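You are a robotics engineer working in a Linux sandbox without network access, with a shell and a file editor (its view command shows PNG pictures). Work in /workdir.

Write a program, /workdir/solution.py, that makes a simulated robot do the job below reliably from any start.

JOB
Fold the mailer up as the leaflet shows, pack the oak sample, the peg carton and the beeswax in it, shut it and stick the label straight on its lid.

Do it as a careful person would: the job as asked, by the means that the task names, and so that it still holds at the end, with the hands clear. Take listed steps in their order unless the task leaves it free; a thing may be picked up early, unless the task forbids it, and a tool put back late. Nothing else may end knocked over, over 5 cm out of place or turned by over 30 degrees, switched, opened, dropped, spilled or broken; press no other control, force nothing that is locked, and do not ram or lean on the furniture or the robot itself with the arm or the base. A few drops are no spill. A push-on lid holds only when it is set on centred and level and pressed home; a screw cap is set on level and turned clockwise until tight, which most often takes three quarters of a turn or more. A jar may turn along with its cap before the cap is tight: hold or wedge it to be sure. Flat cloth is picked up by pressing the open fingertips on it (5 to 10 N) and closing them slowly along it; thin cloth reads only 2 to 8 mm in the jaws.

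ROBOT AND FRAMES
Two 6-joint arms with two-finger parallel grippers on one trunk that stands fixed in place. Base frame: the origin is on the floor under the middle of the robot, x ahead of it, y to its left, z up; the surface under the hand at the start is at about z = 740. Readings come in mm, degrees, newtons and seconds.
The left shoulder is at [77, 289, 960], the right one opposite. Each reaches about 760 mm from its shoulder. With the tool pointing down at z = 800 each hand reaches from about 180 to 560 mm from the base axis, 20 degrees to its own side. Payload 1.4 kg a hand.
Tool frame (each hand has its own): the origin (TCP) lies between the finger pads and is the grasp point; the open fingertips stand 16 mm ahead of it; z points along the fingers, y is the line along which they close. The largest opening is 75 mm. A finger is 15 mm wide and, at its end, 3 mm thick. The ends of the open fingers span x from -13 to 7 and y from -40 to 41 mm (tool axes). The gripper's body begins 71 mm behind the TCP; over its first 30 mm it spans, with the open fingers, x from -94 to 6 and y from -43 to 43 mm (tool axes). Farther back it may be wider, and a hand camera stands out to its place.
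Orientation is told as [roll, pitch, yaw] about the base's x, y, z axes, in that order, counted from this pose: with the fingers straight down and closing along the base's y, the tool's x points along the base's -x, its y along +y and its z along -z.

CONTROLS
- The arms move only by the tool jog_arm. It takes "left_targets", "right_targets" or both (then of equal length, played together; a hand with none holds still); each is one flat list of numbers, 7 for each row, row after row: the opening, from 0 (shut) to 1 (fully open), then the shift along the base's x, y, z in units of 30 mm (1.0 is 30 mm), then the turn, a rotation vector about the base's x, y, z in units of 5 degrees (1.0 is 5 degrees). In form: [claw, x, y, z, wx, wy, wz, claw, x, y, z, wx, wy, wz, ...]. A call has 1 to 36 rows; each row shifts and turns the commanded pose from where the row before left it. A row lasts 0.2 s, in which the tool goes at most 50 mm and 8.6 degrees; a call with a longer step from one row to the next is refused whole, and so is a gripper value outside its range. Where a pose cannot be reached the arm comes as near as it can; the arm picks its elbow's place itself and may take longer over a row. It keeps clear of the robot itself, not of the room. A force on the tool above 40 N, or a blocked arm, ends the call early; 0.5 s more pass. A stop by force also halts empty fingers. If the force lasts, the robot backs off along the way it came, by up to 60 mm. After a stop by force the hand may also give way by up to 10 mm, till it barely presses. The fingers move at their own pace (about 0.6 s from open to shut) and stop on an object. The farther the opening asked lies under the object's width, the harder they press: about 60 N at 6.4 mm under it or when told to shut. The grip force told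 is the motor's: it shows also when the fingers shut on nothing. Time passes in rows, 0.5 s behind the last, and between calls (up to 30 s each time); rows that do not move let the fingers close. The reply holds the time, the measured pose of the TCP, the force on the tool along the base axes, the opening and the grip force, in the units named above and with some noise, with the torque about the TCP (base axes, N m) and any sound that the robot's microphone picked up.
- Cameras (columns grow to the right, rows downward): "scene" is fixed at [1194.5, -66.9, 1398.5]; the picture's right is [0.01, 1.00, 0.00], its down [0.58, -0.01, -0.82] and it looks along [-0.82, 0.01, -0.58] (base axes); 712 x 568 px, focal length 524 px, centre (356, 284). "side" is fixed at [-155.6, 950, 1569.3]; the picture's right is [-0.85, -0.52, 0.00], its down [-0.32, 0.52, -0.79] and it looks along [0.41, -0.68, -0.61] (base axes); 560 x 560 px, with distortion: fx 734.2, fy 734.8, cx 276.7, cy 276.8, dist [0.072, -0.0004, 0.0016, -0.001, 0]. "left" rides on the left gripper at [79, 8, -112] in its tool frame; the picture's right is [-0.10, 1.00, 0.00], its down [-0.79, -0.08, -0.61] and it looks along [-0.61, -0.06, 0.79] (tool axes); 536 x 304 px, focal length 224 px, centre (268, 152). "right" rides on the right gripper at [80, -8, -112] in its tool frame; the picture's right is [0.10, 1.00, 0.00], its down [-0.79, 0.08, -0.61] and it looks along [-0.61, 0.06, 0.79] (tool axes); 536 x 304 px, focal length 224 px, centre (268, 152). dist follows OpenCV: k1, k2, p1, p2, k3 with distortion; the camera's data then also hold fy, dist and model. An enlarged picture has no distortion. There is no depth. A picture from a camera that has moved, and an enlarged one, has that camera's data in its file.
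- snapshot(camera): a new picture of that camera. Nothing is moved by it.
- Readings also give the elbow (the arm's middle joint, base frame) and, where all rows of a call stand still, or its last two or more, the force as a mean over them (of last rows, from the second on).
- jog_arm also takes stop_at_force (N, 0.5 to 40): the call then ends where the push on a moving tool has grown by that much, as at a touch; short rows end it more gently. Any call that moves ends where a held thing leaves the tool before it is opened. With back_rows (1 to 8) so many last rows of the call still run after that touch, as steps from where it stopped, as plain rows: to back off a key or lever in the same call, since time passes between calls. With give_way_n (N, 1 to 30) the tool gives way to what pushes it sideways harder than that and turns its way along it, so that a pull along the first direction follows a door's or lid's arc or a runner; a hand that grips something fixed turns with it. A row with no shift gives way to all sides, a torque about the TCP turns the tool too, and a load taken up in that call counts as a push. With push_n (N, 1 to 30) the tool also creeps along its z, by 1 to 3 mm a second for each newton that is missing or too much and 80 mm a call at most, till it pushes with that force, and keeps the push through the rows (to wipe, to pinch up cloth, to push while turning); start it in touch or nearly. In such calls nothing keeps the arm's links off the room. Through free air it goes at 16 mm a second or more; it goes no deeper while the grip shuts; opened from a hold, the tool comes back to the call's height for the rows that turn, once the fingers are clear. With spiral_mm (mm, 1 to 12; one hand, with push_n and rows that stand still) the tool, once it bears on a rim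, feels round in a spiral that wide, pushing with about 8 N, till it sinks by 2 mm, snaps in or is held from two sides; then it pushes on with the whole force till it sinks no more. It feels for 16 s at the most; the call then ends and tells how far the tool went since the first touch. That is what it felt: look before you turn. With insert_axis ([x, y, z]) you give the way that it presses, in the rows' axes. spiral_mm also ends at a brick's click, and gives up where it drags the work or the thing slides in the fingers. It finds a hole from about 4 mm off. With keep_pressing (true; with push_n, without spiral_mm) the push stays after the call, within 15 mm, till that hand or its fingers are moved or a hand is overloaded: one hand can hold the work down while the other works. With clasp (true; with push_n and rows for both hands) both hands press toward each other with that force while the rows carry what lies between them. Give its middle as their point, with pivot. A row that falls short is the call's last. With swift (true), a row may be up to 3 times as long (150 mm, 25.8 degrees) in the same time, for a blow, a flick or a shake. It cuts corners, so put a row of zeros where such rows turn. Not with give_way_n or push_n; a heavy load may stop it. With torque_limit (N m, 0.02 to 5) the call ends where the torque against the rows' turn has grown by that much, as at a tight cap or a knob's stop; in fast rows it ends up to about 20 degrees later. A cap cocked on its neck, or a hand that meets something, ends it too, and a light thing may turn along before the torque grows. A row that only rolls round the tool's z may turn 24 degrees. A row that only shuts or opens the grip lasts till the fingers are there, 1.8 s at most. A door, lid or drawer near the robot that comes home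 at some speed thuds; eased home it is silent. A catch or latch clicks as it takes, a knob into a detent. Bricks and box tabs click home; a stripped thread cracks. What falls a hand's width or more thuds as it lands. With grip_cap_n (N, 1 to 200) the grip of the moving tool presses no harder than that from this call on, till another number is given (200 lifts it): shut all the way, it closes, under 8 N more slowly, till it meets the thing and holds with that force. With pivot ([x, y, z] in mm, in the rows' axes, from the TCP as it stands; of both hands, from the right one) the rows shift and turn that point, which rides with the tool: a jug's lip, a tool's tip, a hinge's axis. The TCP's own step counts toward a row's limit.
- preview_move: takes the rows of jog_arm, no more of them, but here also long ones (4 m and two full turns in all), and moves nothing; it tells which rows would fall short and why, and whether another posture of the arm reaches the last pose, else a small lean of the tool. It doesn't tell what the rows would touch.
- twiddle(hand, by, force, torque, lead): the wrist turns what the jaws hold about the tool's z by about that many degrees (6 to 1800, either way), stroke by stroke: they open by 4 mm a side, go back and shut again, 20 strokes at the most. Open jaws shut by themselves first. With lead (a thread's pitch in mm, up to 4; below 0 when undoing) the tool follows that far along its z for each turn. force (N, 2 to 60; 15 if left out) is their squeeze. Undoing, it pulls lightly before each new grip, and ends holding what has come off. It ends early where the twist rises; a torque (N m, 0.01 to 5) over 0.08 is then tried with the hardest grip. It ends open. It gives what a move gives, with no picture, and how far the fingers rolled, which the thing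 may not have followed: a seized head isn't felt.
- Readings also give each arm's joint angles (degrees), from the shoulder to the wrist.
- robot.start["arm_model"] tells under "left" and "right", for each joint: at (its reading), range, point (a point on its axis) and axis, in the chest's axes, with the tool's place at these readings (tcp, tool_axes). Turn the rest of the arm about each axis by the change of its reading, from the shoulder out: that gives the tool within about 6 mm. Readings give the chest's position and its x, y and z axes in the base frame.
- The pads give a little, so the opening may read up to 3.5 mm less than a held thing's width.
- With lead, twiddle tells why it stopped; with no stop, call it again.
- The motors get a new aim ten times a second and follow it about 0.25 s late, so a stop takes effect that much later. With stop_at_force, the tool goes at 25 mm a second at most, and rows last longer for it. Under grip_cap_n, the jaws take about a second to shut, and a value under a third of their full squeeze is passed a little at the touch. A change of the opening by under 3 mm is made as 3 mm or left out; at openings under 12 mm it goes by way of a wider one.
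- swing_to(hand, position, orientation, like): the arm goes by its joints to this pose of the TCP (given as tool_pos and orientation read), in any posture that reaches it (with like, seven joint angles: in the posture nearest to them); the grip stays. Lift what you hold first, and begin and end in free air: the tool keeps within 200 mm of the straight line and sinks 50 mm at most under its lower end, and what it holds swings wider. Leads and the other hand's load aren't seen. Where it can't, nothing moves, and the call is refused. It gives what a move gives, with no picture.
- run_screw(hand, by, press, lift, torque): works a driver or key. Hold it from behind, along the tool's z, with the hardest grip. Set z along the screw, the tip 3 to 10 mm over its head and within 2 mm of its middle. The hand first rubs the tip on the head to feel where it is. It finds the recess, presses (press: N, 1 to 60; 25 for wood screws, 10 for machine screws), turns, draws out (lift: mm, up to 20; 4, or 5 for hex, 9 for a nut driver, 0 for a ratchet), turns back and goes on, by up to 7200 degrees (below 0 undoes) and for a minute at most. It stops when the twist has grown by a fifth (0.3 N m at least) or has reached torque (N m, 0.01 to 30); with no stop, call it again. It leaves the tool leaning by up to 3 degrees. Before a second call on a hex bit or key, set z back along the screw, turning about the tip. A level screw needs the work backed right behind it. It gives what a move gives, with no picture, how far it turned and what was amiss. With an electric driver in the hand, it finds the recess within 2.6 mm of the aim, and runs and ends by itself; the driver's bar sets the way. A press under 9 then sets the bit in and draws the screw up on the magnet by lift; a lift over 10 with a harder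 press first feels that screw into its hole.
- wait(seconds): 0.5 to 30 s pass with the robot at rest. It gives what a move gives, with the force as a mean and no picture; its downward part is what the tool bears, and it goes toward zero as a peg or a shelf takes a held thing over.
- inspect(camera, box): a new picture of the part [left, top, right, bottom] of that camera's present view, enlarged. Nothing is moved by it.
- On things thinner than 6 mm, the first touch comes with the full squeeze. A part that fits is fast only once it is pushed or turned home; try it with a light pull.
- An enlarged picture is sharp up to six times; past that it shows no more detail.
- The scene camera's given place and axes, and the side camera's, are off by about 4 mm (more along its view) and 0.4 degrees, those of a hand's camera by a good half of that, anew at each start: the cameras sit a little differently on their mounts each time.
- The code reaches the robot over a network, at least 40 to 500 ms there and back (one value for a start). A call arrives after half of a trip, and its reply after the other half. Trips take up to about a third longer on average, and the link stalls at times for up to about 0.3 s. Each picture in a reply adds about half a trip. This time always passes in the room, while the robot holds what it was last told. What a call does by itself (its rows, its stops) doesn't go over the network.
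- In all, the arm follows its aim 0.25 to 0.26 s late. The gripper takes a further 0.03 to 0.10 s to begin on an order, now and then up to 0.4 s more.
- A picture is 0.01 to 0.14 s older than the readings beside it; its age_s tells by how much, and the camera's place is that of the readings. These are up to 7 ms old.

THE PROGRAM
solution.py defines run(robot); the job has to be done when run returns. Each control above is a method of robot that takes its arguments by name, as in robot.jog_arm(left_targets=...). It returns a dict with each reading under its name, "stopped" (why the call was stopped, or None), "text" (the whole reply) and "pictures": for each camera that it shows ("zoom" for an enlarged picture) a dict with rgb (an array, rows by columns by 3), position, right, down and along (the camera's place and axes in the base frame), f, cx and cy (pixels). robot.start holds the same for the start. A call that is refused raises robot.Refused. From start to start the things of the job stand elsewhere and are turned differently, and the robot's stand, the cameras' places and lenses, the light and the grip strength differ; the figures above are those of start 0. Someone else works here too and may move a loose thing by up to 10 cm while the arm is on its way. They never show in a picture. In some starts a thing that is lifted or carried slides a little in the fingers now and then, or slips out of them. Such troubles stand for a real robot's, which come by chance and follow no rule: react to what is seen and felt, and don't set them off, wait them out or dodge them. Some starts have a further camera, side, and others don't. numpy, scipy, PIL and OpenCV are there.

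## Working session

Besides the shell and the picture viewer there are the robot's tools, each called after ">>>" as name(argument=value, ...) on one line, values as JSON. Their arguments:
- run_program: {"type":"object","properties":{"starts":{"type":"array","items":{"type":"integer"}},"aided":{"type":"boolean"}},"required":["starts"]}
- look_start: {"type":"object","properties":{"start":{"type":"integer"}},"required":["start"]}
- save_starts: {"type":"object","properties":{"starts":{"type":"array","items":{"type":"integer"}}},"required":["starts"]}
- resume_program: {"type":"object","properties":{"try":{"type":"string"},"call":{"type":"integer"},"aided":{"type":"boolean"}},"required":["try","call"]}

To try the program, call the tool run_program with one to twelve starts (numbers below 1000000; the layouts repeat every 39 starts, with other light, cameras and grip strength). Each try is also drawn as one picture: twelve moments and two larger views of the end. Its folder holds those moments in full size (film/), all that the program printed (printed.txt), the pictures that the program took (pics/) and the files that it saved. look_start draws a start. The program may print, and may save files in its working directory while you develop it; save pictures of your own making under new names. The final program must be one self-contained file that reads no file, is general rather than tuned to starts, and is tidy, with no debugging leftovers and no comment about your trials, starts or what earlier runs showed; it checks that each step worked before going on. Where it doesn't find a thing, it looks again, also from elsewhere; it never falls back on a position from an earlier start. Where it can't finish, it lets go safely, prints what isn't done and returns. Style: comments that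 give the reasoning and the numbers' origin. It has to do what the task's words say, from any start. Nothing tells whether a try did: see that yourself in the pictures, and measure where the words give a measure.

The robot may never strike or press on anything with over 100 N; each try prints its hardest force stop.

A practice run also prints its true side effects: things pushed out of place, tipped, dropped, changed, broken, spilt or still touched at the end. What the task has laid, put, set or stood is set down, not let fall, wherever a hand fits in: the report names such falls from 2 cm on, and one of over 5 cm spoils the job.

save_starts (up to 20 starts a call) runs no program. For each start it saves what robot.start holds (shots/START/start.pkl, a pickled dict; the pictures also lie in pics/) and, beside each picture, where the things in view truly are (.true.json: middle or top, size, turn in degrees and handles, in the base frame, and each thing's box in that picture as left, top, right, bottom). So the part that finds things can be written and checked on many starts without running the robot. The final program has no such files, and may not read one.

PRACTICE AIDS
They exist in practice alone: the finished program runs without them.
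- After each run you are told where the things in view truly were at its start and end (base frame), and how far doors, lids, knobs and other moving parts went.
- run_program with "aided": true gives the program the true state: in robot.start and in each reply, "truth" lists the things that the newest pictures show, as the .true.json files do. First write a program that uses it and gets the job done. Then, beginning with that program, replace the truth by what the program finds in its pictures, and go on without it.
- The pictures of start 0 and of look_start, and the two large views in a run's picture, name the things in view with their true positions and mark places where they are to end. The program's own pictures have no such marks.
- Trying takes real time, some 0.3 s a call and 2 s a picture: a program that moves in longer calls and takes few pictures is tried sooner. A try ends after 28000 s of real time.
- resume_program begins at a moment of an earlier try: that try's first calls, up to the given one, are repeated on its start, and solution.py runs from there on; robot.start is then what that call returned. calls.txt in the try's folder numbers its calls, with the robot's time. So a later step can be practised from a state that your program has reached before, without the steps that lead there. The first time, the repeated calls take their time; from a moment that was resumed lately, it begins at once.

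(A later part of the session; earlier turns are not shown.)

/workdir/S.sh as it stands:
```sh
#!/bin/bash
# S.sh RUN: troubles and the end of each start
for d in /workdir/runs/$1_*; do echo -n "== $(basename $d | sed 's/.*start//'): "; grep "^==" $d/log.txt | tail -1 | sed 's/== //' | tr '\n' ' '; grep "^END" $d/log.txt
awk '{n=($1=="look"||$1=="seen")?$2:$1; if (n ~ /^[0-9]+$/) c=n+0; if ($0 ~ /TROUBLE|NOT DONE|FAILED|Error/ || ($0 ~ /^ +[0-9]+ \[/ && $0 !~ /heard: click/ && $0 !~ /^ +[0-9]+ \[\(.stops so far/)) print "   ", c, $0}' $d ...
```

>>> run_program(starts=[117,118,119,120,121,122,123,124,125,126,127,128], aided=true)

```text
start 117: the program ran to its end; ended at 1041 s after 696 calls; force stops 0; side effects: none; picture: runs/070_start117/film.png
truly, at the start (base frame, mm): mailer middle [351.0, -181.0, 741.0], turned -100.0 degrees; oak sample middle [370.0, 132.0, 748.0], turned -42.0 degrees; mailer inside top [355.0, -181.0, 743.0], turned -100.0 degrees; peg carton middle [431.0, 276.0, 748.0], turned -57.0 degrees; beeswax middle [258.0, 293.0, 748.0], turned -12.0 degrees; label middle [443.0, -487.0, 815.0], turned -50.0 degrees; mailer front wall middle [259.0, -164.0, 741.0], turned to 0.0 degrees (shut 90.0, open 0.0); mailer left front ear middle [280.0, -50.0, 741.0], turned to -0.0 degrees (shut 90.0, open 0.0); mailer right front ear middle [240.0, -279.0, 741.0], turned to -0.0 degrees (shut 90.0, open 0.0); mailer left outer wall middle [373.0, -54.0, 741.0], turned to -0.0 degrees (shut 90.0, open 0.0); mailer right outer wall middle [329.0, -307.0, 741.0], turned to -0.0 degrees (shut 90.0, open 0.0); mailer back wall middle [443.0, -197.0, 741.0], turned to -0.0 degrees (shut 90.0, open 0.0); mailer left inner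 wall middle [386.0, 20.0, 741.0], turned to 0.0 degrees (shut 90.0, open 0.0); mailer left wall top middle [379.0, -17.0, 741.0], turned to 0.0 degrees (shut 90.0, open 0.0); mailer right wall top middle [322.0, -344.0, 741.0], turned to 0.0 degrees (shut 90.0, open 0.0); mailer left back ear middle [462.0, -82.0, 741.0], turned to 0.0 degrees (shut 90.0, open 0.0)
truly, at the end (base frame, mm): label middle [397.0, -14.0, 810.0], turned 89.0 degrees; mailer left wall top middle [397.0, 94.0, 810.0], turned to 93.0 degrees (shut 90.0, open 0.0); mailer right wall top middle [395.0, -87.0, 811.0], turned to 85.8 degrees (shut 90.0, open 0.0); mailer left outer wall middle [397.0, 97.0, 776.0], turned to 89.6 degrees (shut 90.0, open 0.0); mailer right outer wall middle [395.0, -90.0, 776.0], turned to 89.6 degrees (shut 90.0, open 0.0); mailer left inner wall middle [397.0, 90.0, 776.0], turned to 86.4 degrees (shut 90.0, open 0.0); mailer right inner wall middle [395.0, -83.0, 777.0], turned to 93.6 degrees (shut 90.0, open 0.0); mailer left lid wing middle [399.0, 84.0, 783.0], turned to 93.1 degrees (shut 90.0, open 0.0); mailer lid middle [397.0, 3.0, 808.0], turned to 91.4 degrees (shut 90.0, open 0.0); mailer front wall middle [337.0, 4.0, 776.0], turned to 89.4 degrees (shut 90.0, open 0.0); mailer back wall middle [455.0, 3.0, 776.0], turned to 90.8 degrees (shut 90.0, open 0.0); label feeder middle [469.0, -466.0, 777.0], turned -50.0 degrees; mailer leaflet middle [686.0, 185.0, 873.0], turned -94.0 degrees
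truly, parts that move: mailer front wall turns from 90 (shut) to 0 (open) degrees: 0 at the start, -1.1 to 92.3 on the way, 89.4 at the end; mailer left front ear turns from 90 (shut) to 0 (open) degrees: -0 at the start, -0 to 172 on the way, 89.5 at the end; mailer right front ear turns from 90 (shut) to 0 (open) degrees: -0 at the start, -0 to 172 on the way, 91 at the end; mailer left outer wall turns from 90 (shut) to 0 (open) degrees: -0 at the start, -4.4 to 90.4 on the way, 89.6 at the end; mailer right outer wall turns from 90 (shut) to 0 (open) degrees: -0 at the start, -2.6 to 90.4 on the way, 89.6 at the end; mailer back wall turns from 90 (shut) to 0 (open) degrees: -0 at the start, -0.3 to 92.3 on the way, 90.8 at the end; mailer left inner wall turns from 90 (shut) to 0 (open) degrees: 0 at the start, -0.9 to 103.9 on the way, 86.4 at the end; mailer left wall top turns from 90 (shut) to 0 (open) degrees: 0 at the start, -1 to 98.2 on the way, 93 at the end

start 118: the program ran to its end; ended at 944 s after 541 calls; force stops 0; side effects: none; picture: runs/070_start118/film.png
truly, at the start (base frame, mm): mailer middle [437.0, 38.0, 741.0], turned -90.0 degrees; oak sample middle [615.0, 257.0, 748.0], turned -134.0 degrees; mailer inside top [441.0, 38.0, 743.0], turned -90.0 degrees; peg carton middle [537.0, 432.0, 748.0], turned 128.0 degrees; beeswax middle [336.0, 284.0, 748.0], turned 161.0 degrees; label middle [360.0, -294.0, 815.0], turned -118.0 degrees; mailer right front ear middle [344.0, -78.0, 741.0], turned to -0.0 degrees (shut 90.0, open 0.0); mailer front wall middle [344.0, 39.0, 741.0], turned to 0.0 degrees (shut 90.0, open 0.0); mailer left inner wall middle [439.0, 241.0, 741.0], turned to 0.0 degrees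 (shut 90.0, open 0.0); mailer left front ear middle [346.0, 155.0, 741.0], turned to -0.0 degrees (shut 90.0, open 0.0); mailer left wall top middle [438.0, 204.0, 741.0], turned to 0.0 degrees (shut 90.0, open 0.0); mailer left outer wall middle [438.0, 166.0, 741.0], turned to -0.0 degrees (shut 90.0, open 0.0); mailer right outer wall middle [436.0, -90.0, 741.0], turned to -0.0 degrees (shut 90.0, open 0.0); mailer right wall top middle [436.0, -128.0, 741.0], turned to 0.0 degrees (shut 90.0, open 0.0); mailer right inner wall middle [436.0, -165.0, 741.0], turned to 0.0 degrees (shut 90.0, open 0.0); mailer left back ear middle [530.0, 154.0, 741.0], turned to 0.0 degrees (shut 90.0, open 0.0)
truly, at the end (base frame, mm): mailer middle [400.0, 81.0, 741.0], turned -102.0 degrees; oak sample middle [615.0, 257.0, 748.0], turned -134.0 degrees; mailer inside top [404.0, 80.0, 743.0], turned -102.0 degrees; peg carton middle [537.0, 432.0, 748.0], turned 128.0 degrees; beeswax middle [359.0, 358.0, 748.0], turned 172.0 degrees; label middle [360.0, -294.0, 815.0], turned -118.0 degrees; mailer right inner wall middle [362.0, -102.0, 798.0], turned to 0.7 degrees (shut 90.0, open 0.0); mailer left inner wall middle [441.0, 279.0, 758.0], turned to 0.6 degrees (shut 90.0, open 0.0); mailer right wall top middle [369.0, -71.0, 778.0], turned to 0.6 degrees (shut 90.0, open 0.0); mailer left wall top middle [434.0, 243.0, 752.0], turned to 0.5 degrees (shut 90.0, open 0.0); mailer left outer wall middle [426.0, 206.0, 747.0], turned to 8.4 degrees (shut 90.0, open 0.0); mailer left front ear middle [355.0, 188.0, 783.0], turned to 77.9 degrees (shut 90.0, open 0.0); mailer right outer wall middle [375.0, -39.0, 759.0], turned to 30.6 degrees (shut 90.0, open 0.0);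 mailer left back ear middle [484.0, 155.0, 783.0], turned to 91.0 degrees (shut 90.0, open 0.0); mailer right front ear middle [318.0, 6.0, 783.0], turned to 88.7 degrees (shut 90.0, open 0.0); mailer right back ear middle [447.0, -19.0, 783.0], turned to 92.0 degrees (shut 90.0, open 0.0)
truly, parts that move: mailer right front ear turns from 90 (shut) to 0 (open) degrees: -0 at the start, -0 to 172 on the way, 88.7 at the end; mailer front wall turns from 90 (shut) to 0 (open) degrees: 0 at the start, -1.7 to 92.3 on the way, 42.9 at the end; mailer left inner wall turns from 90 (shut) to 0 (open) degrees: 0 at the start, 0 to 7.9 on the way, 0.6 at the end; mailer left front ear turns from 90 (shut) to 0 (open) degrees: -0 at the start, -0 to 172 on the way, 77.9 at the end; mailer left wall top turns from 90 (shut) to 0 (open) degrees: 0 at the start, 0 to 8.6 on the way, 0.5 at the end; mailer left outer wall turns from 90 (shut) to 0 (open) degrees: -0 at the start, -1 to 48.2 on the way, 8.4 at the end; mailer right outer wall turns from 90 (shut) to 0 (open) degrees: -0 at the start, -6 to 73.2 on the way, 30.6 at the end; mailer right wall top turns from 90 (shut) to 0 (open) degrees: 0 at the start, -1.7 to 9.1 on the way, 0.6 at the end

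start 119: the program ran to its end; ended at 1191 s after 648 calls; force stops 0; side effects: none; picture: runs/070_start119/film.png
truly, at the start (base frame, mm): mailer middle [402.0, -41.0, 741.0], turned -139.0 degrees; oak sample middle [377.0, 330.0, 748.0], turned 68.0 degrees; mailer inside top [405.0, -44.0, 743.0], turned -139.0 degrees; peg carton middle [558.0, 217.0, 748.0], turned -108.0 degrees; beeswax middle [327.0, 172.0, 748.0], turned -91.0 degrees; label middle [471.0, -411.0, 815.0], turned -67.0 degrees; mailer right outer wall middle [306.0, -125.0, 741.0], turned to -0.0 degrees (shut 90.0, open 0.0); mailer right wall top middle [278.0, -150.0, 741.0], turned to -0.0 degrees (shut 90.0, open 0.0); mailer right front ear middle [254.0, -49.0, 741.0], turned to -0.0 degrees (shut 90.0, open 0.0); mailer front wall middle [340.0, 29.0, 741.0], turned to 0.0 degrees (shut 90.0, open 0.0); mailer right back ear middle [376.0, -187.0, 741.0], turned to 0.0 degrees (shut 90.0, open 0.0); mailer right inner wall middle [250.0, -175.0, 741.0], turned to -0.0 degrees (shut 90.0, open 0.0); mailer left front ear middle [428.0, 106.0, 741.0], turned to -0.0 degrees (shut 90.0, open 0.0); mailer back wall middle [464.0, -111.0, 741.0], turned to -0.0 degrees (shut 90.0, open 0.0); mailer right lid wing middle [444.0, -251.0, 741.0], turned to 0.0 degrees (shut 90.0, open 0.0); mailer left outer wall middle [498.0, 44.0, 741.0], turned to -0.0 degrees (shut 90.0, open 0.0)
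truly, at the end (base frame, mm): mailer middle [388.0, -2.0, 741.0], turned -86.0 degrees; label middle [389.0, -23.0, 810.0], turned -86.0 degrees; mailer right wall top middle [395.0, -92.0, 811.0], turned to 81.0 degrees (shut 90.0, open 0.0); mailer left wall top middle [381.0, 88.0, 811.0], turned to 85.2 degrees (shut 90.0, open 0.0); mailer right outer wall middle [395.0, -96.0, 776.0], turned to 89.7 degrees (shut 90.0, open 0.0); mailer left outer wall middle [381.0, 91.0, 776.0], turned to 89.6 degrees (shut 90.0, open 0.0); mailer right inner wall middle [395.0, -88.0, 778.0], turned to 98.4 degrees (shut 90.0, open 0.0); mailer left inner wall middle [382.0, 84.0, 777.0], turned to 94.2 degrees (shut 90.0, open 0.0); mailer lid middle [389.0, -2.0, 808.0], turned to 91.2 degrees (shut 90.0, open 0.0); mailer front wall middle [329.0, -7.0, 776.0], turned to 89.3 degrees (shut 90.0, open 0.0); label feeder middle [502.0, -399.0, 777.0], turned -67.0 degrees; mailer leaflet middle [806.0, 264.0, 873.0], turned -89.0 degrees
truly, parts that move: mailer right outer wall turns from 90 (shut) to 0 (open) degrees: -0 at the start, -4.1 to 90.4 on the way, 89.7 at the end; mailer right wall top turns from 90 (shut) to 0 (open) degrees: -0 at the start, -1 to 98.1 on the way, 81 at the end; mailer right front ear turns from 90 (shut) to 0 (open) degrees: -0 at the start, -0 to 172 on the way, 89.5 at the end; mailer front wall turns from 90 (shut) to 0 (open) degrees: 0 at the start, -1 to 92.3 on the way, 89.3 at the end; mailer right back ear turns from 90 (shut) to 0 (open) degrees: 0 at the start, 0 to 172 on the way, 89.5 at the end; mailer right inner wall turns from 90 (shut) to 0 (open) degrees: -0 at the start, -0.6 to 104.5 on the way, 98.4 at the end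; mailer left front ear turns from 90 (shut) to 0 (open) degrees: -0 at the start, -0 to 172 on the way, 89.5 at the end; mailer back wall turns from 90 (shut) to 0 (open) degrees: -0 at the start, -0.2 to 92.3 on the way, 91 at the end

start 120: the program ran to its end; ended at 712 s after 403 calls; force stops 0; side effects: none; picture: runs/070_start120/film.png
truly, at the start (base frame, mm): mailer middle [456.0, -129.0, 741.0], turned -101.0 degrees; oak sample middle [451.0, 205.0, 748.0], turned 13.0 degrees; mailer inside top [460.0, -130.0, 743.0], turned -101.0 degrees; peg carton middle [233.0, 109.0, 748.0], turned -146.0 degrees; beeswax middle [276.0, -62.0, 748.0], turned -104.0 degrees; label middle [242.0, -312.0, 815.0], turned -65.0 degrees; mailer right front ear middle [343.0, -225.0, 741.0], turned to -0.0 degrees (shut 90.0, open 0.0); label feeder middle [272.0, -298.0, 777.0], turned -65.0 degrees; mailer front wall middle [365.0, -111.0, 741.0], turned to 0.0 degrees (shut 90.0, open 0.0); mailer right outer wall middle [431.0, -255.0, 741.0], turned to -0.0 degrees (shut 90.0, open 0.0); mailer left front ear middle [388.0, 3.0, 741.0], turned to -0.0 degrees (shut 90.0, open 0.0); mailer right wall top middle [424.0, -292.0, 741.0], turned to 0.0 degrees (shut 90.0, open 0.0); mailer right inner wall middle [417.0, -328.0, 741.0], turned to 0.0 degrees (shut 90.0, open 0.0); mailer left inner wall middle [496.0, 70.0, 741.0], turned to 0.0 degrees (shut 90.0, open 0.0); mailer left wall top middle [488.0, 34.0, 741.0], turned to 0.0 degrees (shut 90.0, open 0.0); mailer left outer wall middle [481.0, -4.0, 741.0], turned to -0.0 degrees (shut 90.0, open 0.0)
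truly, at the end (base frame, mm): mailer middle [421.0, -11.0, 742.0], turned -109.0 degrees; oak sample middle [502.0, 281.0, 748.0], turned -37.0 degrees; mailer inside top [424.0, -13.0, 743.0], turned -109.0 degrees; peg carton middle [361.0, 332.0, 748.0], turned -180.0 degrees; beeswax middle [278.0, 277.0, 748.0], turned -34.0 degrees; label middle [242.0, -312.0, 815.0], turned -66.0 degrees; mailer left inner wall middle [488.0, 180.0, 742.0], turned to -0.1 degrees (shut 90.0, open 0.0); mailer right inner wall middle [353.0, -203.0, 742.0], turned to 0.6 degrees (shut 90.0, open 0.0); mailer left wall top middle [476.0, 145.0, 742.0], turned to -0.1 degrees (shut 90.0, open 0.0); mailer right wall top middle [365.0, -168.0, 742.0], turned to 0.5 degrees (shut 90.0, open 0.0); mailer right outer wall middle [378.0, -132.0, 742.0], turned to -0.1 degrees (shut 90.0, open 0.0); mailer left outer wall middle [463.0, 109.0, 742.0], turned to 0.0 degrees (shut 90.0, open 0.0); label feeder middle [272.0, -299.0, 777.0], turned -66.0 degrees; mailer right front ear middle [304.0, -65.0, 768.0], turned to 92.0 degrees (shut 90.0, open 0.0); mailer left front ear middle [363.0, 103.0, 768.0], turned to 91.2 degrees (shut 90.0, open 0.0); mailer right back ear middle [475.0, -135.0, 767.0], turned to 70.9 degrees (shut 90.0, open 0.0)
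truly, parts that move: mailer right front ear turns from 90 (shut) to 0 (open) degrees: -0 at the start, -0 to 172 on the way, 92 at the end; mailer front wall turns from 90 (shut) to 0 (open) degrees: 0 at the start, 0 to 0.9 on the way, 0.1 at the end; mailer right outer wall turns from 90 (shut) to 0 (open) degrees: -0 at the start, -8.9 to 7 on the way, -0.1 at the end; mailer left front ear turns from 90 (shut) to 0 (open) degrees: -0 at the start, -0 to 172 on the way, 91.2 at the end; mailer right wall top turns from 90 (shut) to 0 (open) degrees: 0 at the start, -9.3 to 4.4 on the way, 0.5 at the end; mailer right inner wall turns from 90 (shut) to 0 (open) degrees: 0 at the start, -9.4 to 3.8 on the way, 0.6 at the end; mailer left inner wall turns from 90 (shut) to 0 (open) degrees: 0 at the start, -0.1 to 0.7 on the way, -0.1 at the end; mailer left wall top turns from 90 (shut) to 0 (open) degrees: 0 at the start, -0.2 to 0.6 on the way, -0.1 at the end

start 121: the program ran to its end; ended at 934 s after 735 calls; force stops 1, the hardest at 50 N; side effects: none; picture: runs/070_start121/film.png
truly, at the start (base frame, mm): mailer middle [412.0, -100.0, 741.0], turned -81.0 degrees; oak sample middle [504.0, 176.0, 748.0], turned -1.0 degrees; mailer inside top [416.0, -99.0, 743.0], turned -81.0 degrees; peg carton middle [463.0, 306.0, 748.0], turned -84.0 degrees; beeswax middle [292.0, 222.0, 748.0], turned -53.0 degrees; label middle [318.0, -481.0, 815.0], turned -75.0 degrees; label feeder middle [350.0, -472.0, 777.0], turned -75.0 degrees; mailer right inner wall middle [442.0, -301.0, 741.0], turned to 0.0 degrees (shut 90.0, open 0.0); mailer right wall top middle [437.0, -264.0, 741.0], turned to 0.0 degrees (shut 90.0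, open 0.0); mailer right front ear middle [338.0, -228.0, 741.0], turned to -0.0 degrees (shut 90.0, open 0.0); mailer right outer wall middle [431.0, -226.0, 741.0], turned to -0.0 degrees (shut 90.0, open 0.0); mailer right back ear middle [520.0, -201.0, 741.0], turned to 0.0 degrees (shut 90.0, open 0.0)
truly, at the end (base frame, mm): mailer middle [368.0, -67.0, 742.0], turned -94.0 degrees; oak sample middle [372.0, 270.0, 748.0], turned -86.0 degrees; mailer inside top [372.0, -67.0, 743.0], turned -94.0 degrees; peg carton middle [463.0, 309.0, 748.0], turned -86.0 degrees; beeswax middle [292.0, 222.0, 748.0], turned -53.0 degrees; label middle [318.0, -481.0, 815.0], turned -75.0 degrees; mailer left inner wall middle [383.0, 136.0, 742.0], turned to 0.0 degrees (shut 90.0, open 0.0); mailer right inner wall middle [354.0, -270.0, 742.0], turned to -0.0 degrees (shut 90.0, open 0.0); mailer right wall top middle [357.0, -232.0, 742.0], turned to -0.0 degrees (shut 90.0, open 0.0); mailer left wall top middle [380.0, 99.0, 742.0], turned to 0.0 degrees (shut 90.0, open 0.0); mailer right outer wall middle [359.0, -195.0, 742.0], turned to -0.0 degrees (shut 90.0, open 0.0); mailer left outer wall middle [377.0, 61.0, 742.0], turned to -0.0 degrees (shut 90.0, open 0.0); mailer right front ear middle [269.0, -159.0, 767.0], turned to 71.0 degrees (shut 90.0, open 0.0); mailer left front ear middle [285.0, 56.0, 742.0], turned to 0.0 degrees (shut 90.0, open 0.0); mailer right back ear middle [454.0, -163.0, 768.0], turned to 89.9 degrees (shut 90.0, open 0.0); mailer left back ear middle [466.0, 14.0, 768.0], turned to 96.0 degrees (shut 90.0, open 0.0)
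truly, parts that move: mailer right inner wall turns from 90 (shut) to 0 (open) degrees: 0 at the start, 0 to 0 on the way, -0 at the end; mailer right wall top turns from 90 (shut) to 0 (open) degrees: 0 at the start, 0 to 0 on the way, -0 at the end; mailer right front ear turns from 90 (shut) to 0 (open) degrees: -0 at the start, -0 to 172 on the way, 71 at the end; mailer right outer wall turns from 90 (shut) to 0 (open) degrees: -0 at the start, -0 to 0.1 on the way, -0 at the end; mailer right back ear turns from 90 (shut) to 0 (open) degrees: 0 at the start, 0 to 172 on the way, 89.9 at the end; mailer front wall turns from 90 (shut) to 0 (open) degrees: 0 at the start, -1.1 to 0.7 on the way, -1.1 at the end; mailer left inner wall turns from 90 (shut) to 0 (open) degrees: 0 at the start, 0 to 0 on the way, 0 at the end; mailer left wall top turns from 90 (shut) to 0 (open) degrees: 0 at the start, 0 to 0 on the way, 0 at the end

start 122: the program ran to its end; ended at 1072 s after 683 calls; force stops 0; side effects: none; picture: runs/070_start122/film.png
truly, at the start (base frame, mm): mailer middle [271.0, 93.0, 741.0], turned -94.0 degrees; oak sample middle [461.0, 371.0, 748.0], turned -39.0 degrees; mailer inside top [275.0, 93.0, 743.0], turned -94.0 degrees; peg carton middle [351.0, 403.0, 748.0], turned -92.0 degrees; beeswax middle [337.0, 497.0, 748.0], turned -69.0 degrees; label middle [397.0, -247.0, 815.0], turned -119.0 degrees; mailer right outer wall middle [263.0, -35.0, 741.0], turned to -0.0 degrees (shut 90.0, open 0.0); mailer back wall middle [365.0, 87.0, 741.0], turned to -0.0 degrees (shut 90.0, open 0.0); mailer right back ear middle [356.0, -29.0, 741.0], turned to 0.0 degrees (shut 90.0, open 0.0); mailer front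 wall middle [178.0, 99.0, 741.0], turned to -0.0 degrees (shut 90.0, open 0.0); mailer right wall top middle [261.0, -72.0, 741.0], turned to 0.0 degrees (shut 90.0, open 0.0); mailer right front ear middle [172.0, -17.0, 741.0], turned to -0.0 degrees (shut 90.0, open 0.0); mailer right inner wall middle [259.0, -109.0, 741.0], turned to 0.0 degrees (shut 90.0, open 0.0); mailer left inner wall middle [284.0, 296.0, 741.0], turned to 0.0 degrees (shut 90.0, open 0.0); mailer left outer wall middle [279.0, 221.0, 741.0], turned to -0.0 degrees (shut 90.0, open 0.0); mailer lid middle [457.0, 82.0, 741.0], turned to -0.0 degrees (shut 90.0, open 0.0)
truly, at the end (base frame, mm): label middle [387.0, -20.0, 810.0], turned -96.0 degrees; label feeder middle [426.0, -263.0, 777.0], turned -119.0 degrees; mailer right wall top middle [388.0, -89.0, 811.0], turned to 81.6 degrees (shut 90.0, open 0.0); mailer left wall top middle [407.0, 91.0, 811.0], turned to 88.1 degrees (shut 90.0, open 0.0); mailer right outer wall middle [388.0, -92.0, 776.0], turned to 89.7 degrees (shut 90.0, open 0.0); mailer left outer wall middle [407.0, 94.0, 776.0], turned to 89.6 degrees (shut 90.0, open 0.0); mailer right inner wall middle [388.0, -85.0, 778.0], turned to 97.7 degrees (shut 90.0, open 0.0); mailer left inner wall middle [406.0, 87.0, 777.0], turned to 91.3 degrees (shut 90.0, open 0.0); mailer lid middle [398.0, 1.0, 808.0], turned to 91.2 degrees (shut 90.0, open 0.0); mailer front wall middle [338.0, 7.0, 776.0], turned to 89.3 degrees (shut 90.0, open 0.0); mailer back wall middle [455.0, -5.0, 776.0], turned to 91.1 degrees (shut 90.0, open 0.0); mailer leaflet middle [673.0, 421.0, 873.0], turned -89.0 degrees
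truly, parts that move: mailer right outer wall turns from 90 (shut) to 0 (open) degrees: -0 at the start, -5.8 to 90.4 on the way, 89.7 at the end; mailer back wall turns from 90 (shut) to 0 (open) degrees: -0 at the start, -0.2 to 92.3 on the way, 91.1 at the end; mailer right back ear turns from 90 (shut) to 0 (open) degrees: 0 at the start, 0 to 172 on the way, 89.5 at the end; mailer front wall turns from 90 (shut) to 0 (open) degrees: -0 at the start, -1.7 to 92.3 on the way, 89.3 at the end; mailer right wall top turns from 90 (shut) to 0 (open) degrees: 0 at the start, -1.8 to 98.1 on the way, 81.6 at the end; mailer right front ear turns from 90 (shut) to 0 (open) degrees: -0 at the start, -0 to 172 on the way, 90.1 at the end; mailer right inner wall turns from 90 (shut) to 0 (open) degrees: 0 at the start, -1.6 to 103 on the way, 97.7 at the end; mailer left inner wall turns from 90 (shut) to 0 (open) degrees: 0 at the start, -0.6 to 106.9 on the way, 91.3 at the end

start 123: the program ran to its end; ended at 1098 s after 670 calls; force stops 0; side effects: none; picture: runs/070_start123/film.png
truly, at the start (base frame, mm): mailer middle [274.0, -94.0, 741.0], turned -88.0 degrees; oak sample middle [466.0, 149.0, 748.0], turned -97.0 degrees; mailer inside top [278.0, -94.0, 743.0], turned -88.0 degrees; peg carton middle [361.0, 220.0, 748.0], turned 70.0 degrees; beeswax middle [255.0, 235.0, 748.0], turned 60.0 degrees; label middle [486.0, -346.0, 815.0], turned -91.0 degrees; mailer back wall middle [367.0, -92.0, 741.0], turned to -0.0 degrees (shut 90.0, open 0.0); mailer right outer wall middle [277.0, -222.0, 741.0], turned to -0.0 degrees (shut 90.0, open 0.0); mailer right back ear middle [369.0, -208.0, 741.0], turned to 0.0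 degrees (shut 90.0, open 0.0); mailer left inner wall middle [268.0, 109.0, 741.0], turned to 0.0 degrees (shut 90.0, open 0.0); mailer right wall top middle [278.0, -260.0, 741.0], turned to 0.0 degrees (shut 90.0, open 0.0); mailer left wall top middle [269.0, 72.0, 741.0], turned to 0.0 degrees (shut 90.0, open 0.0); mailer front wall middle [180.0, -97.0, 741.0], turned to -0.0 degrees (shut 90.0, open 0.0); mailer right front ear middle [185.0, -213.0, 741.0], turned to -0.0 degrees (shut 90.0, open 0.0); mailer left back ear middle [362.0, 25.0, 741.0], turned to 0.0 degrees (shut 90.0, open 0.0); mailer lid middle [459.0, -89.0, 741.0], turned to -0.0 degrees (shut 90.0, open 0.0)
truly, at the end (base frame, mm): label middle [388.0, -19.0, 810.0], turned -93.0 degrees; mailer right wall top middle [386.0, -88.0, 811.0], turned to 90.0 degrees (shut 90.0, open 0.0); mailer left wall top middle [396.0, 93.0, 811.0], turned to 88.5 degrees (shut 90.0, open 0.0); mailer right outer wall middle [386.0, -91.0, 776.0], turned to 89.6 degrees (shut 90.0, open 0.0); mailer left outer wall middle [396.0, 96.0, 776.0], turned to 89.6 degrees (shut 90.0, open 0.0); mailer right inner wall middle [386.0, -84.0, 777.0], turned to 89.4 degrees (shut 90.0, open 0.0); mailer left inner wall middle [396.0, 89.0, 777.0], turned to 90.9 degrees (shut 90.0, open 0.0); mailer left lid wing middle [396.0, 83.0, 783.0], turned to 92.4 degrees (shut 90.0, open 0.0); mailer lid middle [391.0, 2.0, 808.0], turned to 91.1 degrees (shut 90.0, open 0.0); label feeder middle [519.0, -347.0, 777.0], turned -91.0 degrees; mailer front wall middle [332.0, 6.0, 776.0], turned to 89.3 degrees (shut 90.0, open 0.0); mailer back wall middle [449.0, -1.0, 776.0], turned to 91.1 degrees (shut 90.0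, open 0.0); mailer leaflet middle [707.0, 237.0, 873.0], turned -89.0 degrees
truly, parts that move: mailer back wall turns from 90 (shut) to 0 (open) degrees: -0 at the start, -0.1 to 92.3 on the way, 91.1 at the end; mailer right outer wall turns from 90 (shut) to 0 (open) degrees: -0 at the start, -3.5 to 90.4 on the way, 89.6 at the end; mailer right back ear turns from 90 (shut) to 0 (open) degrees: 0 at the start, 0 to 172 on the way, 89.5 at the end; mailer left inner wall turns from 90 (shut) to 0 (open) degrees: 0 at the start, -0.4 to 104.6 on the way, 90.9 at the end; mailer right wall top turns from 90 (shut) to 0 (open) degrees: 0 at the start, -0.8 to 98.2 on the way, 90 at the end; mailer left wall top turns from 90 (shut) to 0 (open) degrees: 0 at the start, -0.7 to 98.2 on the way, 88.5 at the end; mailer front wall turns from 90 (shut) to 0 (open) degrees: -0 at the start, -0.9 to 92.3 on the way, 89.3 at the end; mailer right front ear turns from 90 (shut) to 0 (open) degrees: -0 at the start, -0 to 172 on the way, 90.9 at the end

start 124: the program ran to its end; ended at 1065 s after 612 calls; force stops 0; side effects: none; picture: runs/070_start124/film.png
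truly, at the start (base frame, mm): mailer middle [366.0, -19.0, 741.0], turned -87.0 degrees; oak sample middle [530.0, 375.0, 748.0], turned -112.0 degrees; mailer inside top [370.0, -19.0, 743.0], turned -87.0 degrees; peg carton middle [423.0, 370.0, 748.0], turned -74.0 degrees; beeswax middle [318.0, 352.0, 748.0], turned 148.0 degrees; label middle [393.0, -336.0, 815.0], turned -83.0 degrees; mailer left inner wall middle [357.0, 183.0, 741.0], turned to 0.0 degrees (shut 90.0, open 0.0); label feeder middle [426.0, -332.0, 777.0], turned -83.0 degrees; mailer left wall top middle [358.0, 146.0, 741.0], turned to 0.0 degrees (shut 90.0, open 0.0); mailer left outer wall middle [360.0, 108.0, 741.0], turned to -0.0 degrees (shut 90.0, open 0.0); mailer left front ear middle [269.0, 93.0, 741.0], turned to -0.0 degrees (shut 90.0, open 0.0); mailer right inner wall middle [375.0, -222.0, 741.0], turned to 0.0 degrees (shut 90.0, open 0.0); mailer left back ear middle [453.0, 101.0, 741.0], turned to 0.0 degrees (shut 90.0, open 0.0); mailer right wall top middle [373.0, -185.0, 741.0], turned to 0.0 degrees (shut 90.0, open 0.0); mailer right front ear middle [279.0, -140.0, 741.0], turned to -0.0 degrees (shut 90.0, open 0.0); mailer right outer wall middle [371.0, -147.0, 741.0], turned to -0.0 degrees (shut 90.0, open 0.0)
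truly, at the end (base frame, mm): label middle [389.0, -18.0, 810.0], turned -90.0 degrees; mailer left wall top middle [392.0, 95.0, 811.0], turned to 89.4 degrees (shut 90.0, open 0.0); mailer right wall top middle [388.0, -85.0, 811.0], turned to 80.5 degrees (shut 90.0, open 0.0); mailer left outer wall middle [392.0, 98.0, 776.0], turned to 89.6 degrees (shut 90.0, open 0.0); mailer right outer wall middle [388.0, -89.0, 776.0], turned to 89.7 degrees (shut 90.0, open 0.0); mailer left inner wall middle [392.0, 91.0, 777.0], turned to 90.0 degrees (shut 90.0, open 0.0); mailer right inner wall middle [388.0, -81.0, 778.0], turned to 98.9 degrees (shut 90.0, open 0.0); label feeder middle [426.0, -332.0, 777.0], turned -83.0 degrees; mailer lid middle [390.0, 5.0, 808.0], turned to 91.1 degrees (shut 90.0, open 0.0); mailer front wall middle [331.0, 6.0, 776.0], turned to 89.3 degrees (shut 90.0, open 0.0); mailer leaflet middle [741.0, 353.0, 873.0], turned -87.0 degrees
truly, parts that move: mailer left inner wall turns from 90 (shut) to 0 (open) degrees: 0 at the start, -0.1 to 104 on the way, 90 at the end; mailer left wall top turns from 90 (shut) to 0 (open) degrees: 0 at the start, -0.4 to 98.3 on the way, 89.4 at the end; mailer left outer wall turns from 90 (shut) to 0 (open) degrees: -0 at the start, -2.8 to 90.4 on the way, 89.6 at the end; mailer left front ear turns from 90 (shut) to 0 (open) degrees: -0 at the start, -0 to 172 on the way, 89.5 at the end; mailer right inner wall turns from 90 (shut) to 0 (open) degrees: 0 at the start, -1.3 to 102.7 on the way, 98.9 at the end; mailer left back ear turns from 90 (shut) to 0 (open) degrees: 0 at the start, 0 to 172 on the way, 89.5 at the end; mailer right wall top turns from 90 (shut) to 0 (open) degrees: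 0 at the start, -1.5 to 98.2 on the way, 80.5 at the end; mailer right front ear turns from 90 (shut) to 0 (open) degrees: -0 at the start, -0 to 172 on the way, 89.5 at the end

start 125: the program ran to its end; ended at 953 s after 638 calls; force stops 2, the hardest at 40 N; side effects: none; picture: runs/070_start125/film.png
truly, at the start (base frame, mm): mailer middle [326.0, 70.0, 741.0], turned -84.0 degrees; oak sample middle [426.0, 302.0, 748.0], turned 86.0 degrees; mailer inside top [330.0, 70.0, 743.0], turned -84.0 degrees; peg carton middle [569.0, 365.0, 748.0], turned 141.0 degrees; beeswax middle [396.0, 436.0, 748.0], turned 162.0 degrees; label middle [351.0, -332.0, 815.0], turned -105.0 degrees; mailer right front ear middle [247.0, -56.0, 741.0], turned to -0.0 degrees (shut 90.0, open 0.0); mailer right outer wall middle [340.0, -57.0, 741.0], turned to -0.0 degrees (shut 90.0, open 0.0); mailer front wall middle [233.0, 59.0, 741.0], turned to 0.0 degrees (shut 90.0, open 0.0); mailer right wall top middle [344.0, -95.0, 741.0], turned to 0.0 degrees (shut 90.0, open 0.0); mailer right inner wall middle [349.0, -132.0, 741.0], turned to 0.0 degrees (shut 90.0, open 0.0); mailer right back ear middle [430.0, -35.0, 741.0], turned to 0.0 degrees (shut 90.0, open 0.0); mailer back wall middle [419.0, 80.0, 741.0], turned to -0.0 degrees (shut 90.0, open 0.0); mailer left front ear middle [221.0, 175.0, 741.0], turned to -0.0 degrees (shut 90.0, open 0.0); mailer left outer wall middle [311.0, 197.0, 741.0], turned to -0.0 degrees (shut 90.0, open 0.0); mailer left back ear middle [404.0, 196.0, 741.0], turned to 0.0 degrees (shut 90.0, open 0.0)
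truly, at the end (base frame, mm): mailer middle [407.0, 60.0, 741.0], turned -96.0 degrees; oak sample middle [311.0, 370.0, 748.0], turned -180.0 degrees; mailer inside top [411.0, 59.0, 743.0], turned -96.0 degrees; peg carton middle [569.0, 365.0, 748.0], turned 141.0 degrees; beeswax middle [396.0, 436.0, 748.0], turned 162.0 degrees; label middle [351.0, -332.0, 815.0], turned -105.0 degrees; mailer left inner wall middle [429.0, 258.0, 769.0], turned to 0.6 degrees (shut 90.0, open 0.0); mailer left wall top middle [425.0, 222.0, 759.0], turned to 0.5 degrees (shut 90.0, open 0.0); mailer right inner wall middle [384.0, -141.0, 757.0], turned to 0.5 degrees (shut 90.0, open 0.0); mailer left front ear middle [356.0, 170.0, 782.0], turned to 59.1 degrees (shut 90.0, open 0.0); mailer left outer wall middle [421.0, 186.0, 750.0], turned to 14.0 degrees (shut 90.0, open 0.0); mailer right wall top middle [389.0, -104.0, 751.0], turned to 0.4 degrees (shut 90.0, open 0.0); mailer left back ear middle [485.0, 141.0, 783.0], turned to 91.9 degrees (shut 90.0, open 0.0); mailer right outer wall middle [393.0, -67.0, 746.0], turned to 7.9 degrees (shut 90.0, open 0.0); mailer right front ear middle [337.0, -25.0, 784.0], turned to 85.5 degrees (shut 90.0, open 0.0); mailer right back ear middle [465.0, -42.0, 782.0], turned to 79.7 degrees (shut 90.0, open 0.0)
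truly, parts that move: mailer right front ear turns from 90 (shut) to 0 (open) degrees: -0 at the start, -0 to 172 on the way, 85.5 at the end; mailer right outer wall turns from 90 (shut) to 0 (open) degrees: -0 at the start, -5.2 to 46.4 on the way, 7.9 at the end; mailer front wall turns from 90 (shut) to 0 (open) degrees: 0 at the start, -1.2 to 92.4 on the way, 50.6 at the end; mailer right wall top turns from 90 (shut) to 0 (open) degrees: 0 at the start, -1.5 to 8.8 on the way, 0.4 at the end; mailer right inner wall turns from 90 (shut) to 0 (open) degrees: 0 at the start, -1.1 to 7.9 on the way, 0.5 at the end; mailer right back ear turns from 90 (shut) to 0 (open) degrees: 0 at the start, 0 to 172 on the way, 79.7 at the end; mailer back wall turns from 90 (shut) to 0 (open) degrees: -0 at the start, -0.1 to 92.4 on the way, 37.9 at the end; mailer left front ear turns from 90 (shut) to 0 (open) degrees: -0 at the start, -0 to 172 on the way, 59.1 at the end

start 126: the program ran to its end; ended at 1109 s after 695 calls; force stops 0; side effects: none; picture: runs/070_start126/film.png
truly, at the start (base frame, mm): mailer middle [403.0, 6.0, 741.0], turned -109.0 degrees; oak sample middle [360.0, 247.0, 748.0], turned 64.0 degrees; mailer inside top [407.0, 5.0, 743.0], turned -109.0 degrees; peg carton middle [572.0, 336.0, 748.0], turned 71.0 degrees; beeswax middle [589.0, 137.0, 748.0], turned -68.0 degrees; label middle [500.0, -325.0, 815.0], turned -85.0 degrees; mailer right front ear middle [279.0, -75.0, 741.0], turned to -0.0 degrees (shut 90.0, open 0.0); mailer right outer wall middle [362.0, -115.0, 741.0], turned to -0.0 degrees (shut 90.0, open 0.0); mailer front wall middle [315.0, 36.0, 741.0], turned to 0.0 degrees (shut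 90.0, open 0.0); mailer right wall top middle [350.0, -151.0, 741.0], turned to 0.0 degrees (shut 90.0, open 0.0); mailer right inner wall middle [338.0, -186.0, 741.0], turned to 0.0 degrees (shut 90.0, open 0.0); mailer left front ear middle [353.0, 146.0, 741.0], turned to -0.0 degrees (shut 90.0, open 0.0); mailer right back ear middle [453.0, -134.0, 741.0], turned to 0.0 degrees (shut 90.0, open 0.0); mailer back wall middle [492.0, -24.0, 741.0], turned to -0.0 degrees (shut 90.0, open 0.0); mailer left outer wall middle [444.0, 127.0, 741.0], turned to -0.0 degrees (shut 90.0, open 0.0); mailer left wall top middle [456.0, 163.0, 741.0], turned to 0.0 degrees (shut 90.0, open 0.0)
truly, at the end (base frame, mm): mailer middle [506.0, -66.0, 741.0], turned -115.0 degrees; peg carton middle [511.0, -62.0, 767.0], turned -112.0 degrees; beeswax middle [548.0, -88.0, 770.0], turned -119.0 degrees; label middle [500.0, -325.0, 815.0], turned -85.0 degrees; mailer left wall top middle [544.0, 16.0, 811.0], turned to 81.8 degrees (shut 90.0, open 0.0); mailer left lid wing middle [538.0, 7.0, 826.0], turned to 93.7 degrees (shut 90.0, open 0.0); mailer left outer wall middle [546.0, 19.0, 776.0], turned to 89.7 degrees (shut 90.0, open 0.0); mailer left inner wall middle [543.0, 12.0, 777.0], turned to 97.5 degrees (shut 90.0, open 0.0); mailer right wall top middle [468.0, -148.0, 811.0], turned to 87.4 degrees (shut 90.0, open 0.0); mailer lid middle [519.0, -72.0, 846.0], turned to 51.5 degrees (shut 90.0, open 0.0); mailer right lid wing middle [470.0, -139.0, 826.0], turned to 92.4 degrees (shut 90.0, open 0.0); mailer tuck flap middle [451.0, -40.0, 878.0], turned to 45.8 degrees (shut 90.0, open 0.0); mailer right outer wall middle [467.0, -151.0, 776.0], turned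 to 89.6 degrees (shut 90.0, open 0.0); mailer right front ear middle [439.0, -134.0, 774.0], turned to 89.5 degrees (shut 90.0, open 0.0); mailer right inner wall middle [470.0, -145.0, 777.0], turned to 92.0 degrees (shut 90.0, open 0.0); label feeder middle [533.0, -322.0, 777.0], turned -85.0 degrees
truly, parts that move: mailer right front ear turns from 90 (shut) to 0 (open) degrees: -0 at the start, -0 to 172 on the way, 89.5 at the end; mailer right outer wall turns from 90 (shut) to 0 (open) degrees: -0 at the start, -2 to 90.4 on the way, 89.6 at the end; mailer front wall turns from 90 (shut) to 0 (open) degrees: 0 at the start, -0.9 to 92.3 on the way, 90.5 at the end; mailer right wall top turns from 90 (shut) to 0 (open) degrees: 0 at the start, -0.3 to 98.2 on the way, 87.4 at the end; mailer right inner wall turns from 90 (shut) to 0 (open) degrees: 0 at the start, -0.1 to 102.1 on the way, 92 at the end; mailer left front ear turns from 90 (shut) to 0 (open) degrees: -0 at the start, -0 to 172 on the way, 89.5 at the end; mailer right back ear turns from 90 (shut) to 0 (open) degrees: 0 at the start, 0 to 172 on the way, 89.5 at the end; mailer back wall turns from 90 (shut) to 0 (open) degrees: -0 at the start, -0.2 to 92.3 on the way, 90.1 at the end

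start 127: the program ran to its end; ended at 977 s after 621 calls; force stops 0; side effects: none; picture: runs/070_start127/film.png
truly, at the start (base frame, mm): mailer middle [374.0, -68.0, 741.0], turned -106.0 degrees; oak sample middle [582.0, 151.0, 748.0], turned -108.0 degrees; mailer inside top [378.0, -69.0, 743.0], turned -106.0 degrees; peg carton middle [432.0, 296.0, 748.0], turned -166.0 degrees; beeswax middle [310.0, 185.0, 748.0], turned 161.0 degrees; label middle [481.0, -500.0, 815.0], turned -68.0 degrees; mailer left front ear middle [318.0, 70.0, 741.0], turned to -0.0 degrees (shut 90.0, open 0.0); mailer right front ear middle [254.0, -154.0, 741.0], turned to -0.0 degrees (shut 90.0, open 0.0); mailer front wall middle [285.0, -42.0, 741.0], turned to 0.0 degrees (shut 90.0, open 0.0); mailer right outer wall middle [339.0, -191.0, 741.0], turned to -0.0 degrees (shut 90.0, open 0.0); mailer left wall top middle [420.0, 92.0, 741.0], turned to 0.0 degrees (shut 90.0, open 0.0); mailer left outer wall middle [410.0, 56.0, 741.0], turned to -0.0 degrees (shut 90.0, open 0.0); mailer right wall top middle [329.0, -227.0, 741.0], turned to 0.0 degrees (shut 90.0, open 0.0); mailer left inner wall middle [430.0, 128.0, 741.0], turned to 0.0 degrees (shut 90.0, open 0.0); mailer right back ear middle [431.0, -205.0, 741.0], turned to 0.0 degrees (shut 90.0, open 0.0); mailer back wall middle [465.0, -93.0, 741.0], turned to -0.0 degrees (shut 90.0, open 0.0)
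truly, at the end (base frame, mm): label middle [381.0, -49.0, 810.0], turned 93.0 degrees; mailer left wall top middle [377.0, 67.0, 810.0], turned to 93.1 degrees (shut 90.0, open 0.0); mailer right wall top middle [382.0, -113.0, 811.0], turned to 80.6 degrees (shut 90.0, open 0.0); mailer left outer wall middle [377.0, 71.0, 776.0], turned to 89.6 degrees (shut 90.0, open 0.0); mailer right outer wall middle [382.0, -116.0, 776.0], turned to 89.7 degrees (shut 90.0, open 0.0); mailer left inner wall middle [377.0, 63.0, 776.0], turned to 86.3 degrees (shut 90.0, open 0.0); mailer right inner wall middle [382.0, -109.0, 778.0], turned to 98.7 degrees (shut 90.0, open 0.0); mailer left lid wing middle [378.0, 58.0, 783.0], turned to 93.0 degrees (shut 90.0, open 0.0); mailer right lid wing middle [384.0, -104.0, 783.0], turned to 92.2 degrees (shut 90.0, open 0.0); mailer lid middle [380.0, -23.0, 808.0], turned to 91.4 degrees (shut 90.0, open 0.0); mailer tuck flap middle [323.0, -25.0, 775.0], turned to 88.2 degrees (shut 90.0, open 0.0); mailer front wall middle [320.0, -25.0, 776.0], turned to 89.4 degrees (shut 90.0, open 0.0); mailer back wall middle [438.0, -21.0, 776.0], turned to 90.8 degrees (shut 90.0, open 0.0); label feeder middle [511.0, -487.0, 777.0], turned -68.0 degrees; mailer leaflet middle [778.0, 200.0, 873.0], turned -90.0 degrees
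truly, parts that move: mailer left front ear turns from 90 (shut) to 0 (open) degrees: -0 at the start, -0 to 172 on the way, 89.5 at the end; mailer right front ear turns from 90 (shut) to 0 (open) degrees: -0 at the start, -0 to 172 on the way, 89.5 at the end; mailer front wall turns from 90 (shut) to 0 (open) degrees: 0 at the start, -1.3 to 92.3 on the way, 89.4 at the end; mailer right outer wall turns from 90 (shut) to 0 (open) degrees: -0 at the start, -3.1 to 90.4 on the way, 89.7 at the end; mailer left wall top turns from 90 (shut) to 0 (open) degrees: 0 at the start, -1 to 98 on the way, 93.1 at the end; mailer left outer wall turns from 90 (shut) to 0 (open) degrees: -0 at the start, -4.7 to 90.4 on the way, 89.6 at the end; mailer right wall top turns from 90 (shut) to 0 (open) degrees: 0 at the start, -0.7 to 97.8 on the way, 80.6 at the end; mailer left inner wall turns from 90 (shut) to 0 (open) degrees: 0 at the start, -0.7 to 101.8 on the way, 86.3 at the end

start 128: the program ran to its end; ended at 1153 s after 698 calls; force stops 1, the hardest at 40 N; side effects: none; picture: runs/070_start128/film.png
truly, at the start (base frame, mm): mailer middle [263.0, 101.0, 741.0], turned -96.0 degrees; oak sample middle [515.0, 300.0, 748.0], turned -84.0 degrees; mailer inside top [267.0, 100.0, 743.0], turned -96.0 degrees; peg carton middle [315.0, 410.0, 748.0], turned 17.0 degrees; beeswax middle [427.0, 307.0, 748.0], turned -133.0 degrees; label middle [419.0, -313.0, 815.0], turned -119.0 degrees; mailer left wall top middle [280.0, 266.0, 741.0], turned to 0.0 degrees (shut 90.0, open 0.0); mailer right outer wall middle [249.0, -26.0, 741.0], turned to -0.0 degrees (shut 90.0, open 0.0); mailer left outer wall middle [276.0, 228.0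, 741.0], turned to -0.0 degrees (shut 90.0, open 0.0); mailer left inner wall middle [284.0, 303.0, 741.0], turned to 0.0 degrees (shut 90.0, open 0.0); mailer right wall top middle [245.0, -64.0, 741.0], turned to 0.0 degrees (shut 90.0, open 0.0); mailer right back ear middle [342.0, -24.0, 741.0], turned to 0.0 degrees (shut 90.0, open 0.0); mailer right inner wall middle [241.0, -101.0, 741.0], turned to 0.0 degrees (shut 90.0, open 0.0); mailer left back ear middle [366.0, 207.0, 741.0], turned to 0.0 degrees (shut 90.0, open 0.0); mailer right front ear middle [159.0, -5.0, 741.0], turned to -0.0 degrees (shut 90.0, open 0.0); mailer left front ear middle [183.0, 226.0, 741.0], turned to -0.0 degrees (shut 90.0, open 0.0)
truly, at the end (base frame, mm): mailer middle [384.0, 3.0, 741.0], turned -91.0 degrees; label middle [382.0, -17.0, 810.0], turned -91.0 degrees; mailer right wall top middle [382.0, -88.0, 811.0], turned to 80.2 degrees (shut 90.0, open 0.0); mailer left wall top middle [386.0, 93.0, 811.0], turned to 85.4 degrees (shut 90.0, open 0.0); mailer right outer wall middle [382.0, -91.0, 776.0], turned to 89.7 degrees (shut 90.0, open 0.0); mailer left outer wall middle [386.0, 96.0, 776.0], turned to 89.6 degrees (shut 90.0, open 0.0); mailer right inner wall middle [382.0, -84.0, 778.0], turned to 99.2 degrees (shut 90.0, open 0.0); mailer left inner wall middle [386.0, 89.0, 777.0], turned to 94.0 degrees (shut 90.0, open 0.0); mailer right lid wing middle [384.0, -78.0, 783.0], turned to 93.2 degrees (shut 90.0, open 0.0); label feeder middle [448.0, -329.0, 777.0], turned -119.0 degrees; mailer lid middle [385.0, 3.0, 808.0], turned to 91.1 degrees (shut 90.0, open 0.0); mailer front wall middle [325.0, 4.0, 776.0], turned to 89.3 degrees (shut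 90.0, open 0.0); mailer back wall middle [443.0, 1.0, 776.0], turned to 91.1 degrees (shut 90.0, open 0.0); mailer leaflet middle [692.0, 306.0, 873.0], turned -84.0 degrees
truly, parts that move: mailer left wall top turns from 90 (shut) to 0 (open) degrees: 0 at the start, -0.7 to 98.2 on the way, 85.4 at the end; mailer right outer wall turns from 90 (shut) to 0 (open) degrees: -0 at the start, -5.2 to 90.4 on the way, 89.7 at the end; mailer left outer wall turns from 90 (shut) to 0 (open) degrees: -0 at the start, -3.4 to 90.4 on the way, 89.6 at the end; mailer left inner wall turns from 90 (shut) to 0 (open) degrees: 0 at the start, -0.4 to 105.1 on the way, 94 at the end; mailer right wall top turns from 90 (shut) to 0 (open) degrees: 0 at the start, -1.6 to 96 on the way, 80.2 at the end; mailer right back ear turns from 90 (shut) to 0 (open) degrees: 0 at the start, 0 to 172 on the way, 89.5 at the end; mailer right inner wall turns from 90 (shut) to 0 (open) degrees: 0 at the start, -1.4 to 102.9 on the way, 99.2 at the end; mailer left back ear turns from 90 (shut) to 0 (open) degrees: 0 at the start, 0 to 172 on the way, 89.5 at the end
```

```bash
cd /workdir; ./S.sh 070 170 12
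```

```text
== 117: stick the label done at call 696 t=1041 END 696 1040.8 cpu 41 wall 2050 MB 270
== 118: crease the front wall done at call 283 t=475 END 541 942.7 cpu 54 wall 1878 MB 221
 352 TROUBLE raise the walls and roll the right side the fingertips have slipped off the wall
 455 TROUBLE raise the walls and roll the right side the front wall did not stay up
 500 TROUBLE raise the walls and roll the right side the back wall has slipped
 534 TROUBLE raise the walls and roll the right side the back wall has slipped
 541 FAILED raise the walls and roll the right side could not raise the walls and roll the right side
== 119: stick the label done at call 648 t=1191 END 648 1191.1 cpu 38 wall 2215 MB 315
== 120: fold the left front ear done at call 324 t=565 END 403 710.7 cpu 43 wall 1105 MB 243
 337 TROUBLE crease the right flap the mailer has been moved
 357 TROUBLE crease the right flap the mailer has been moved
 377 TROUBLE crease the right flap the mailer has been moved
 397 TROUBLE crease the right flap the mailer has been moved
 403 FAILED crease the right flap could not crease the right flap
== 121: fold the left back ear done at call 288 t=368 END 735 933.9 cpu 41 wall 1731 MB 249
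 183 TROUBLE fold the left back ear the mailer has been moved
 244 244 ['stopped in row 16 (left hand): the arm was blocked; the commanded pose is now the measured one', ('stops so far', 1), ('stopped in row 16 (left hand)', 'the ar
 244 TROUBLE fold the left back ear stopped in row 16 (left hand): the arm was blocked; the commanded pose is now the measured one
 245 245 ['stopped in row 4 (left hand): the arm was blocked; the commanded pose is now the measured one', ('stops so far', 2), ('stopped in row 4 (left hand)', 'the arm 
 290 290 ['stopped in row 5 (right hand): the force on the tool passed its limit at 50 N (the readings are from after the stop); the commanded pose is now the measured on
 387 TROUBLE fold the left front ear the left front ear did not come up
 499 TROUBLE fold the left front ear the left front ear did not come up
 611 TROUBLE fold the left front ear the left front ear did not come up
 728 TROUBLE fold the left front ear the left front ear did not come up
 735 FAILED fold the left front ear could not fold the left front ear
== 122: stick the label done at call 683 t=1072 END 683 1072.1 cpu 46 wall 2023 MB 271
 38 38 ['stopped in row 2 (left hand): the held thing left the tool; the commanded pose is now the measured one', ('stopped in row 2 (left hand)', 'the held thing left th
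 38 TROUBLE make room stopped in row 2 (left hand): the held thing left the tool; the commanded pose is now the measured one
== 123: stick the label done at call 670 t=1098 END 670 1097.5 cpu 40 wall 2077 MB 246
== 124: stick the label done at call 612 t=1065 END 612 1064.9 cpu 36 wall 2025 MB 220
 385 TROUBLE pack the oak sample the oak sample is not in the jaws
== 125: crease the front wall done at call 324 t=462 END 638 952.8 cpu 48 wall 1820 MB 302
 397 397 ['stopped in row 2 (left hand): the force on the tool passed its limit at 40 N (the readings are from after the stop); the commanded pose is now the measured one
 405 TROUBLE raise the walls and roll the right side the back wall has slipped
 456 456 ['stopped in row 3 (left hand): the held thing left the tool; the commanded pose is now the measured one', ('stops so far', '1, the hardest at 40 N'), ('stopped 
 467 TROUBLE raise the walls and roll the right side the mailer has been moved
 533 TROUBLE raise the walls and roll the right side the back wall has slipped
 577 577 ['stopped in row 2 (left hand): the force on the tool passed its limit at 40 N (the readings are from after the stop); the commanded pose is now the measured one
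 630 TROUBLE raise the walls and roll the right side the front wall did not stay up
 638 FAILED raise the walls and roll the right side could not raise the walls and roll the right side
== 126: crease the tuck flap done at call 592 t=944 END 695 1106.6 cpu 52 wall 2089 MB 283
 583 TROUBLE crease the tuck flap the mailer has been moved
 636 NOT DONE shut the lid
 650 TROUBLE shut the lid the card is not in the jaws
 667 TROUBLE shut the lid the card is not in the jaws
 684 TROUBLE shut the lid the card is not in the jaws
 695 FAILED shut the lid could not shut the lid
== 127: stick the label done at call 621 t=977 END 621 977.4 cpu 39 wall 1863 MB 281
== 128: stick the label done at call 698 t=1153 END 698 1153.0 cpu 48 wall 2107 MB 275
 77 77 ['stopped in row 2 (left hand): the force on the tool passed its limit at 40 N (the readings are from after the stop); the commanded pose is now the measured one',
```

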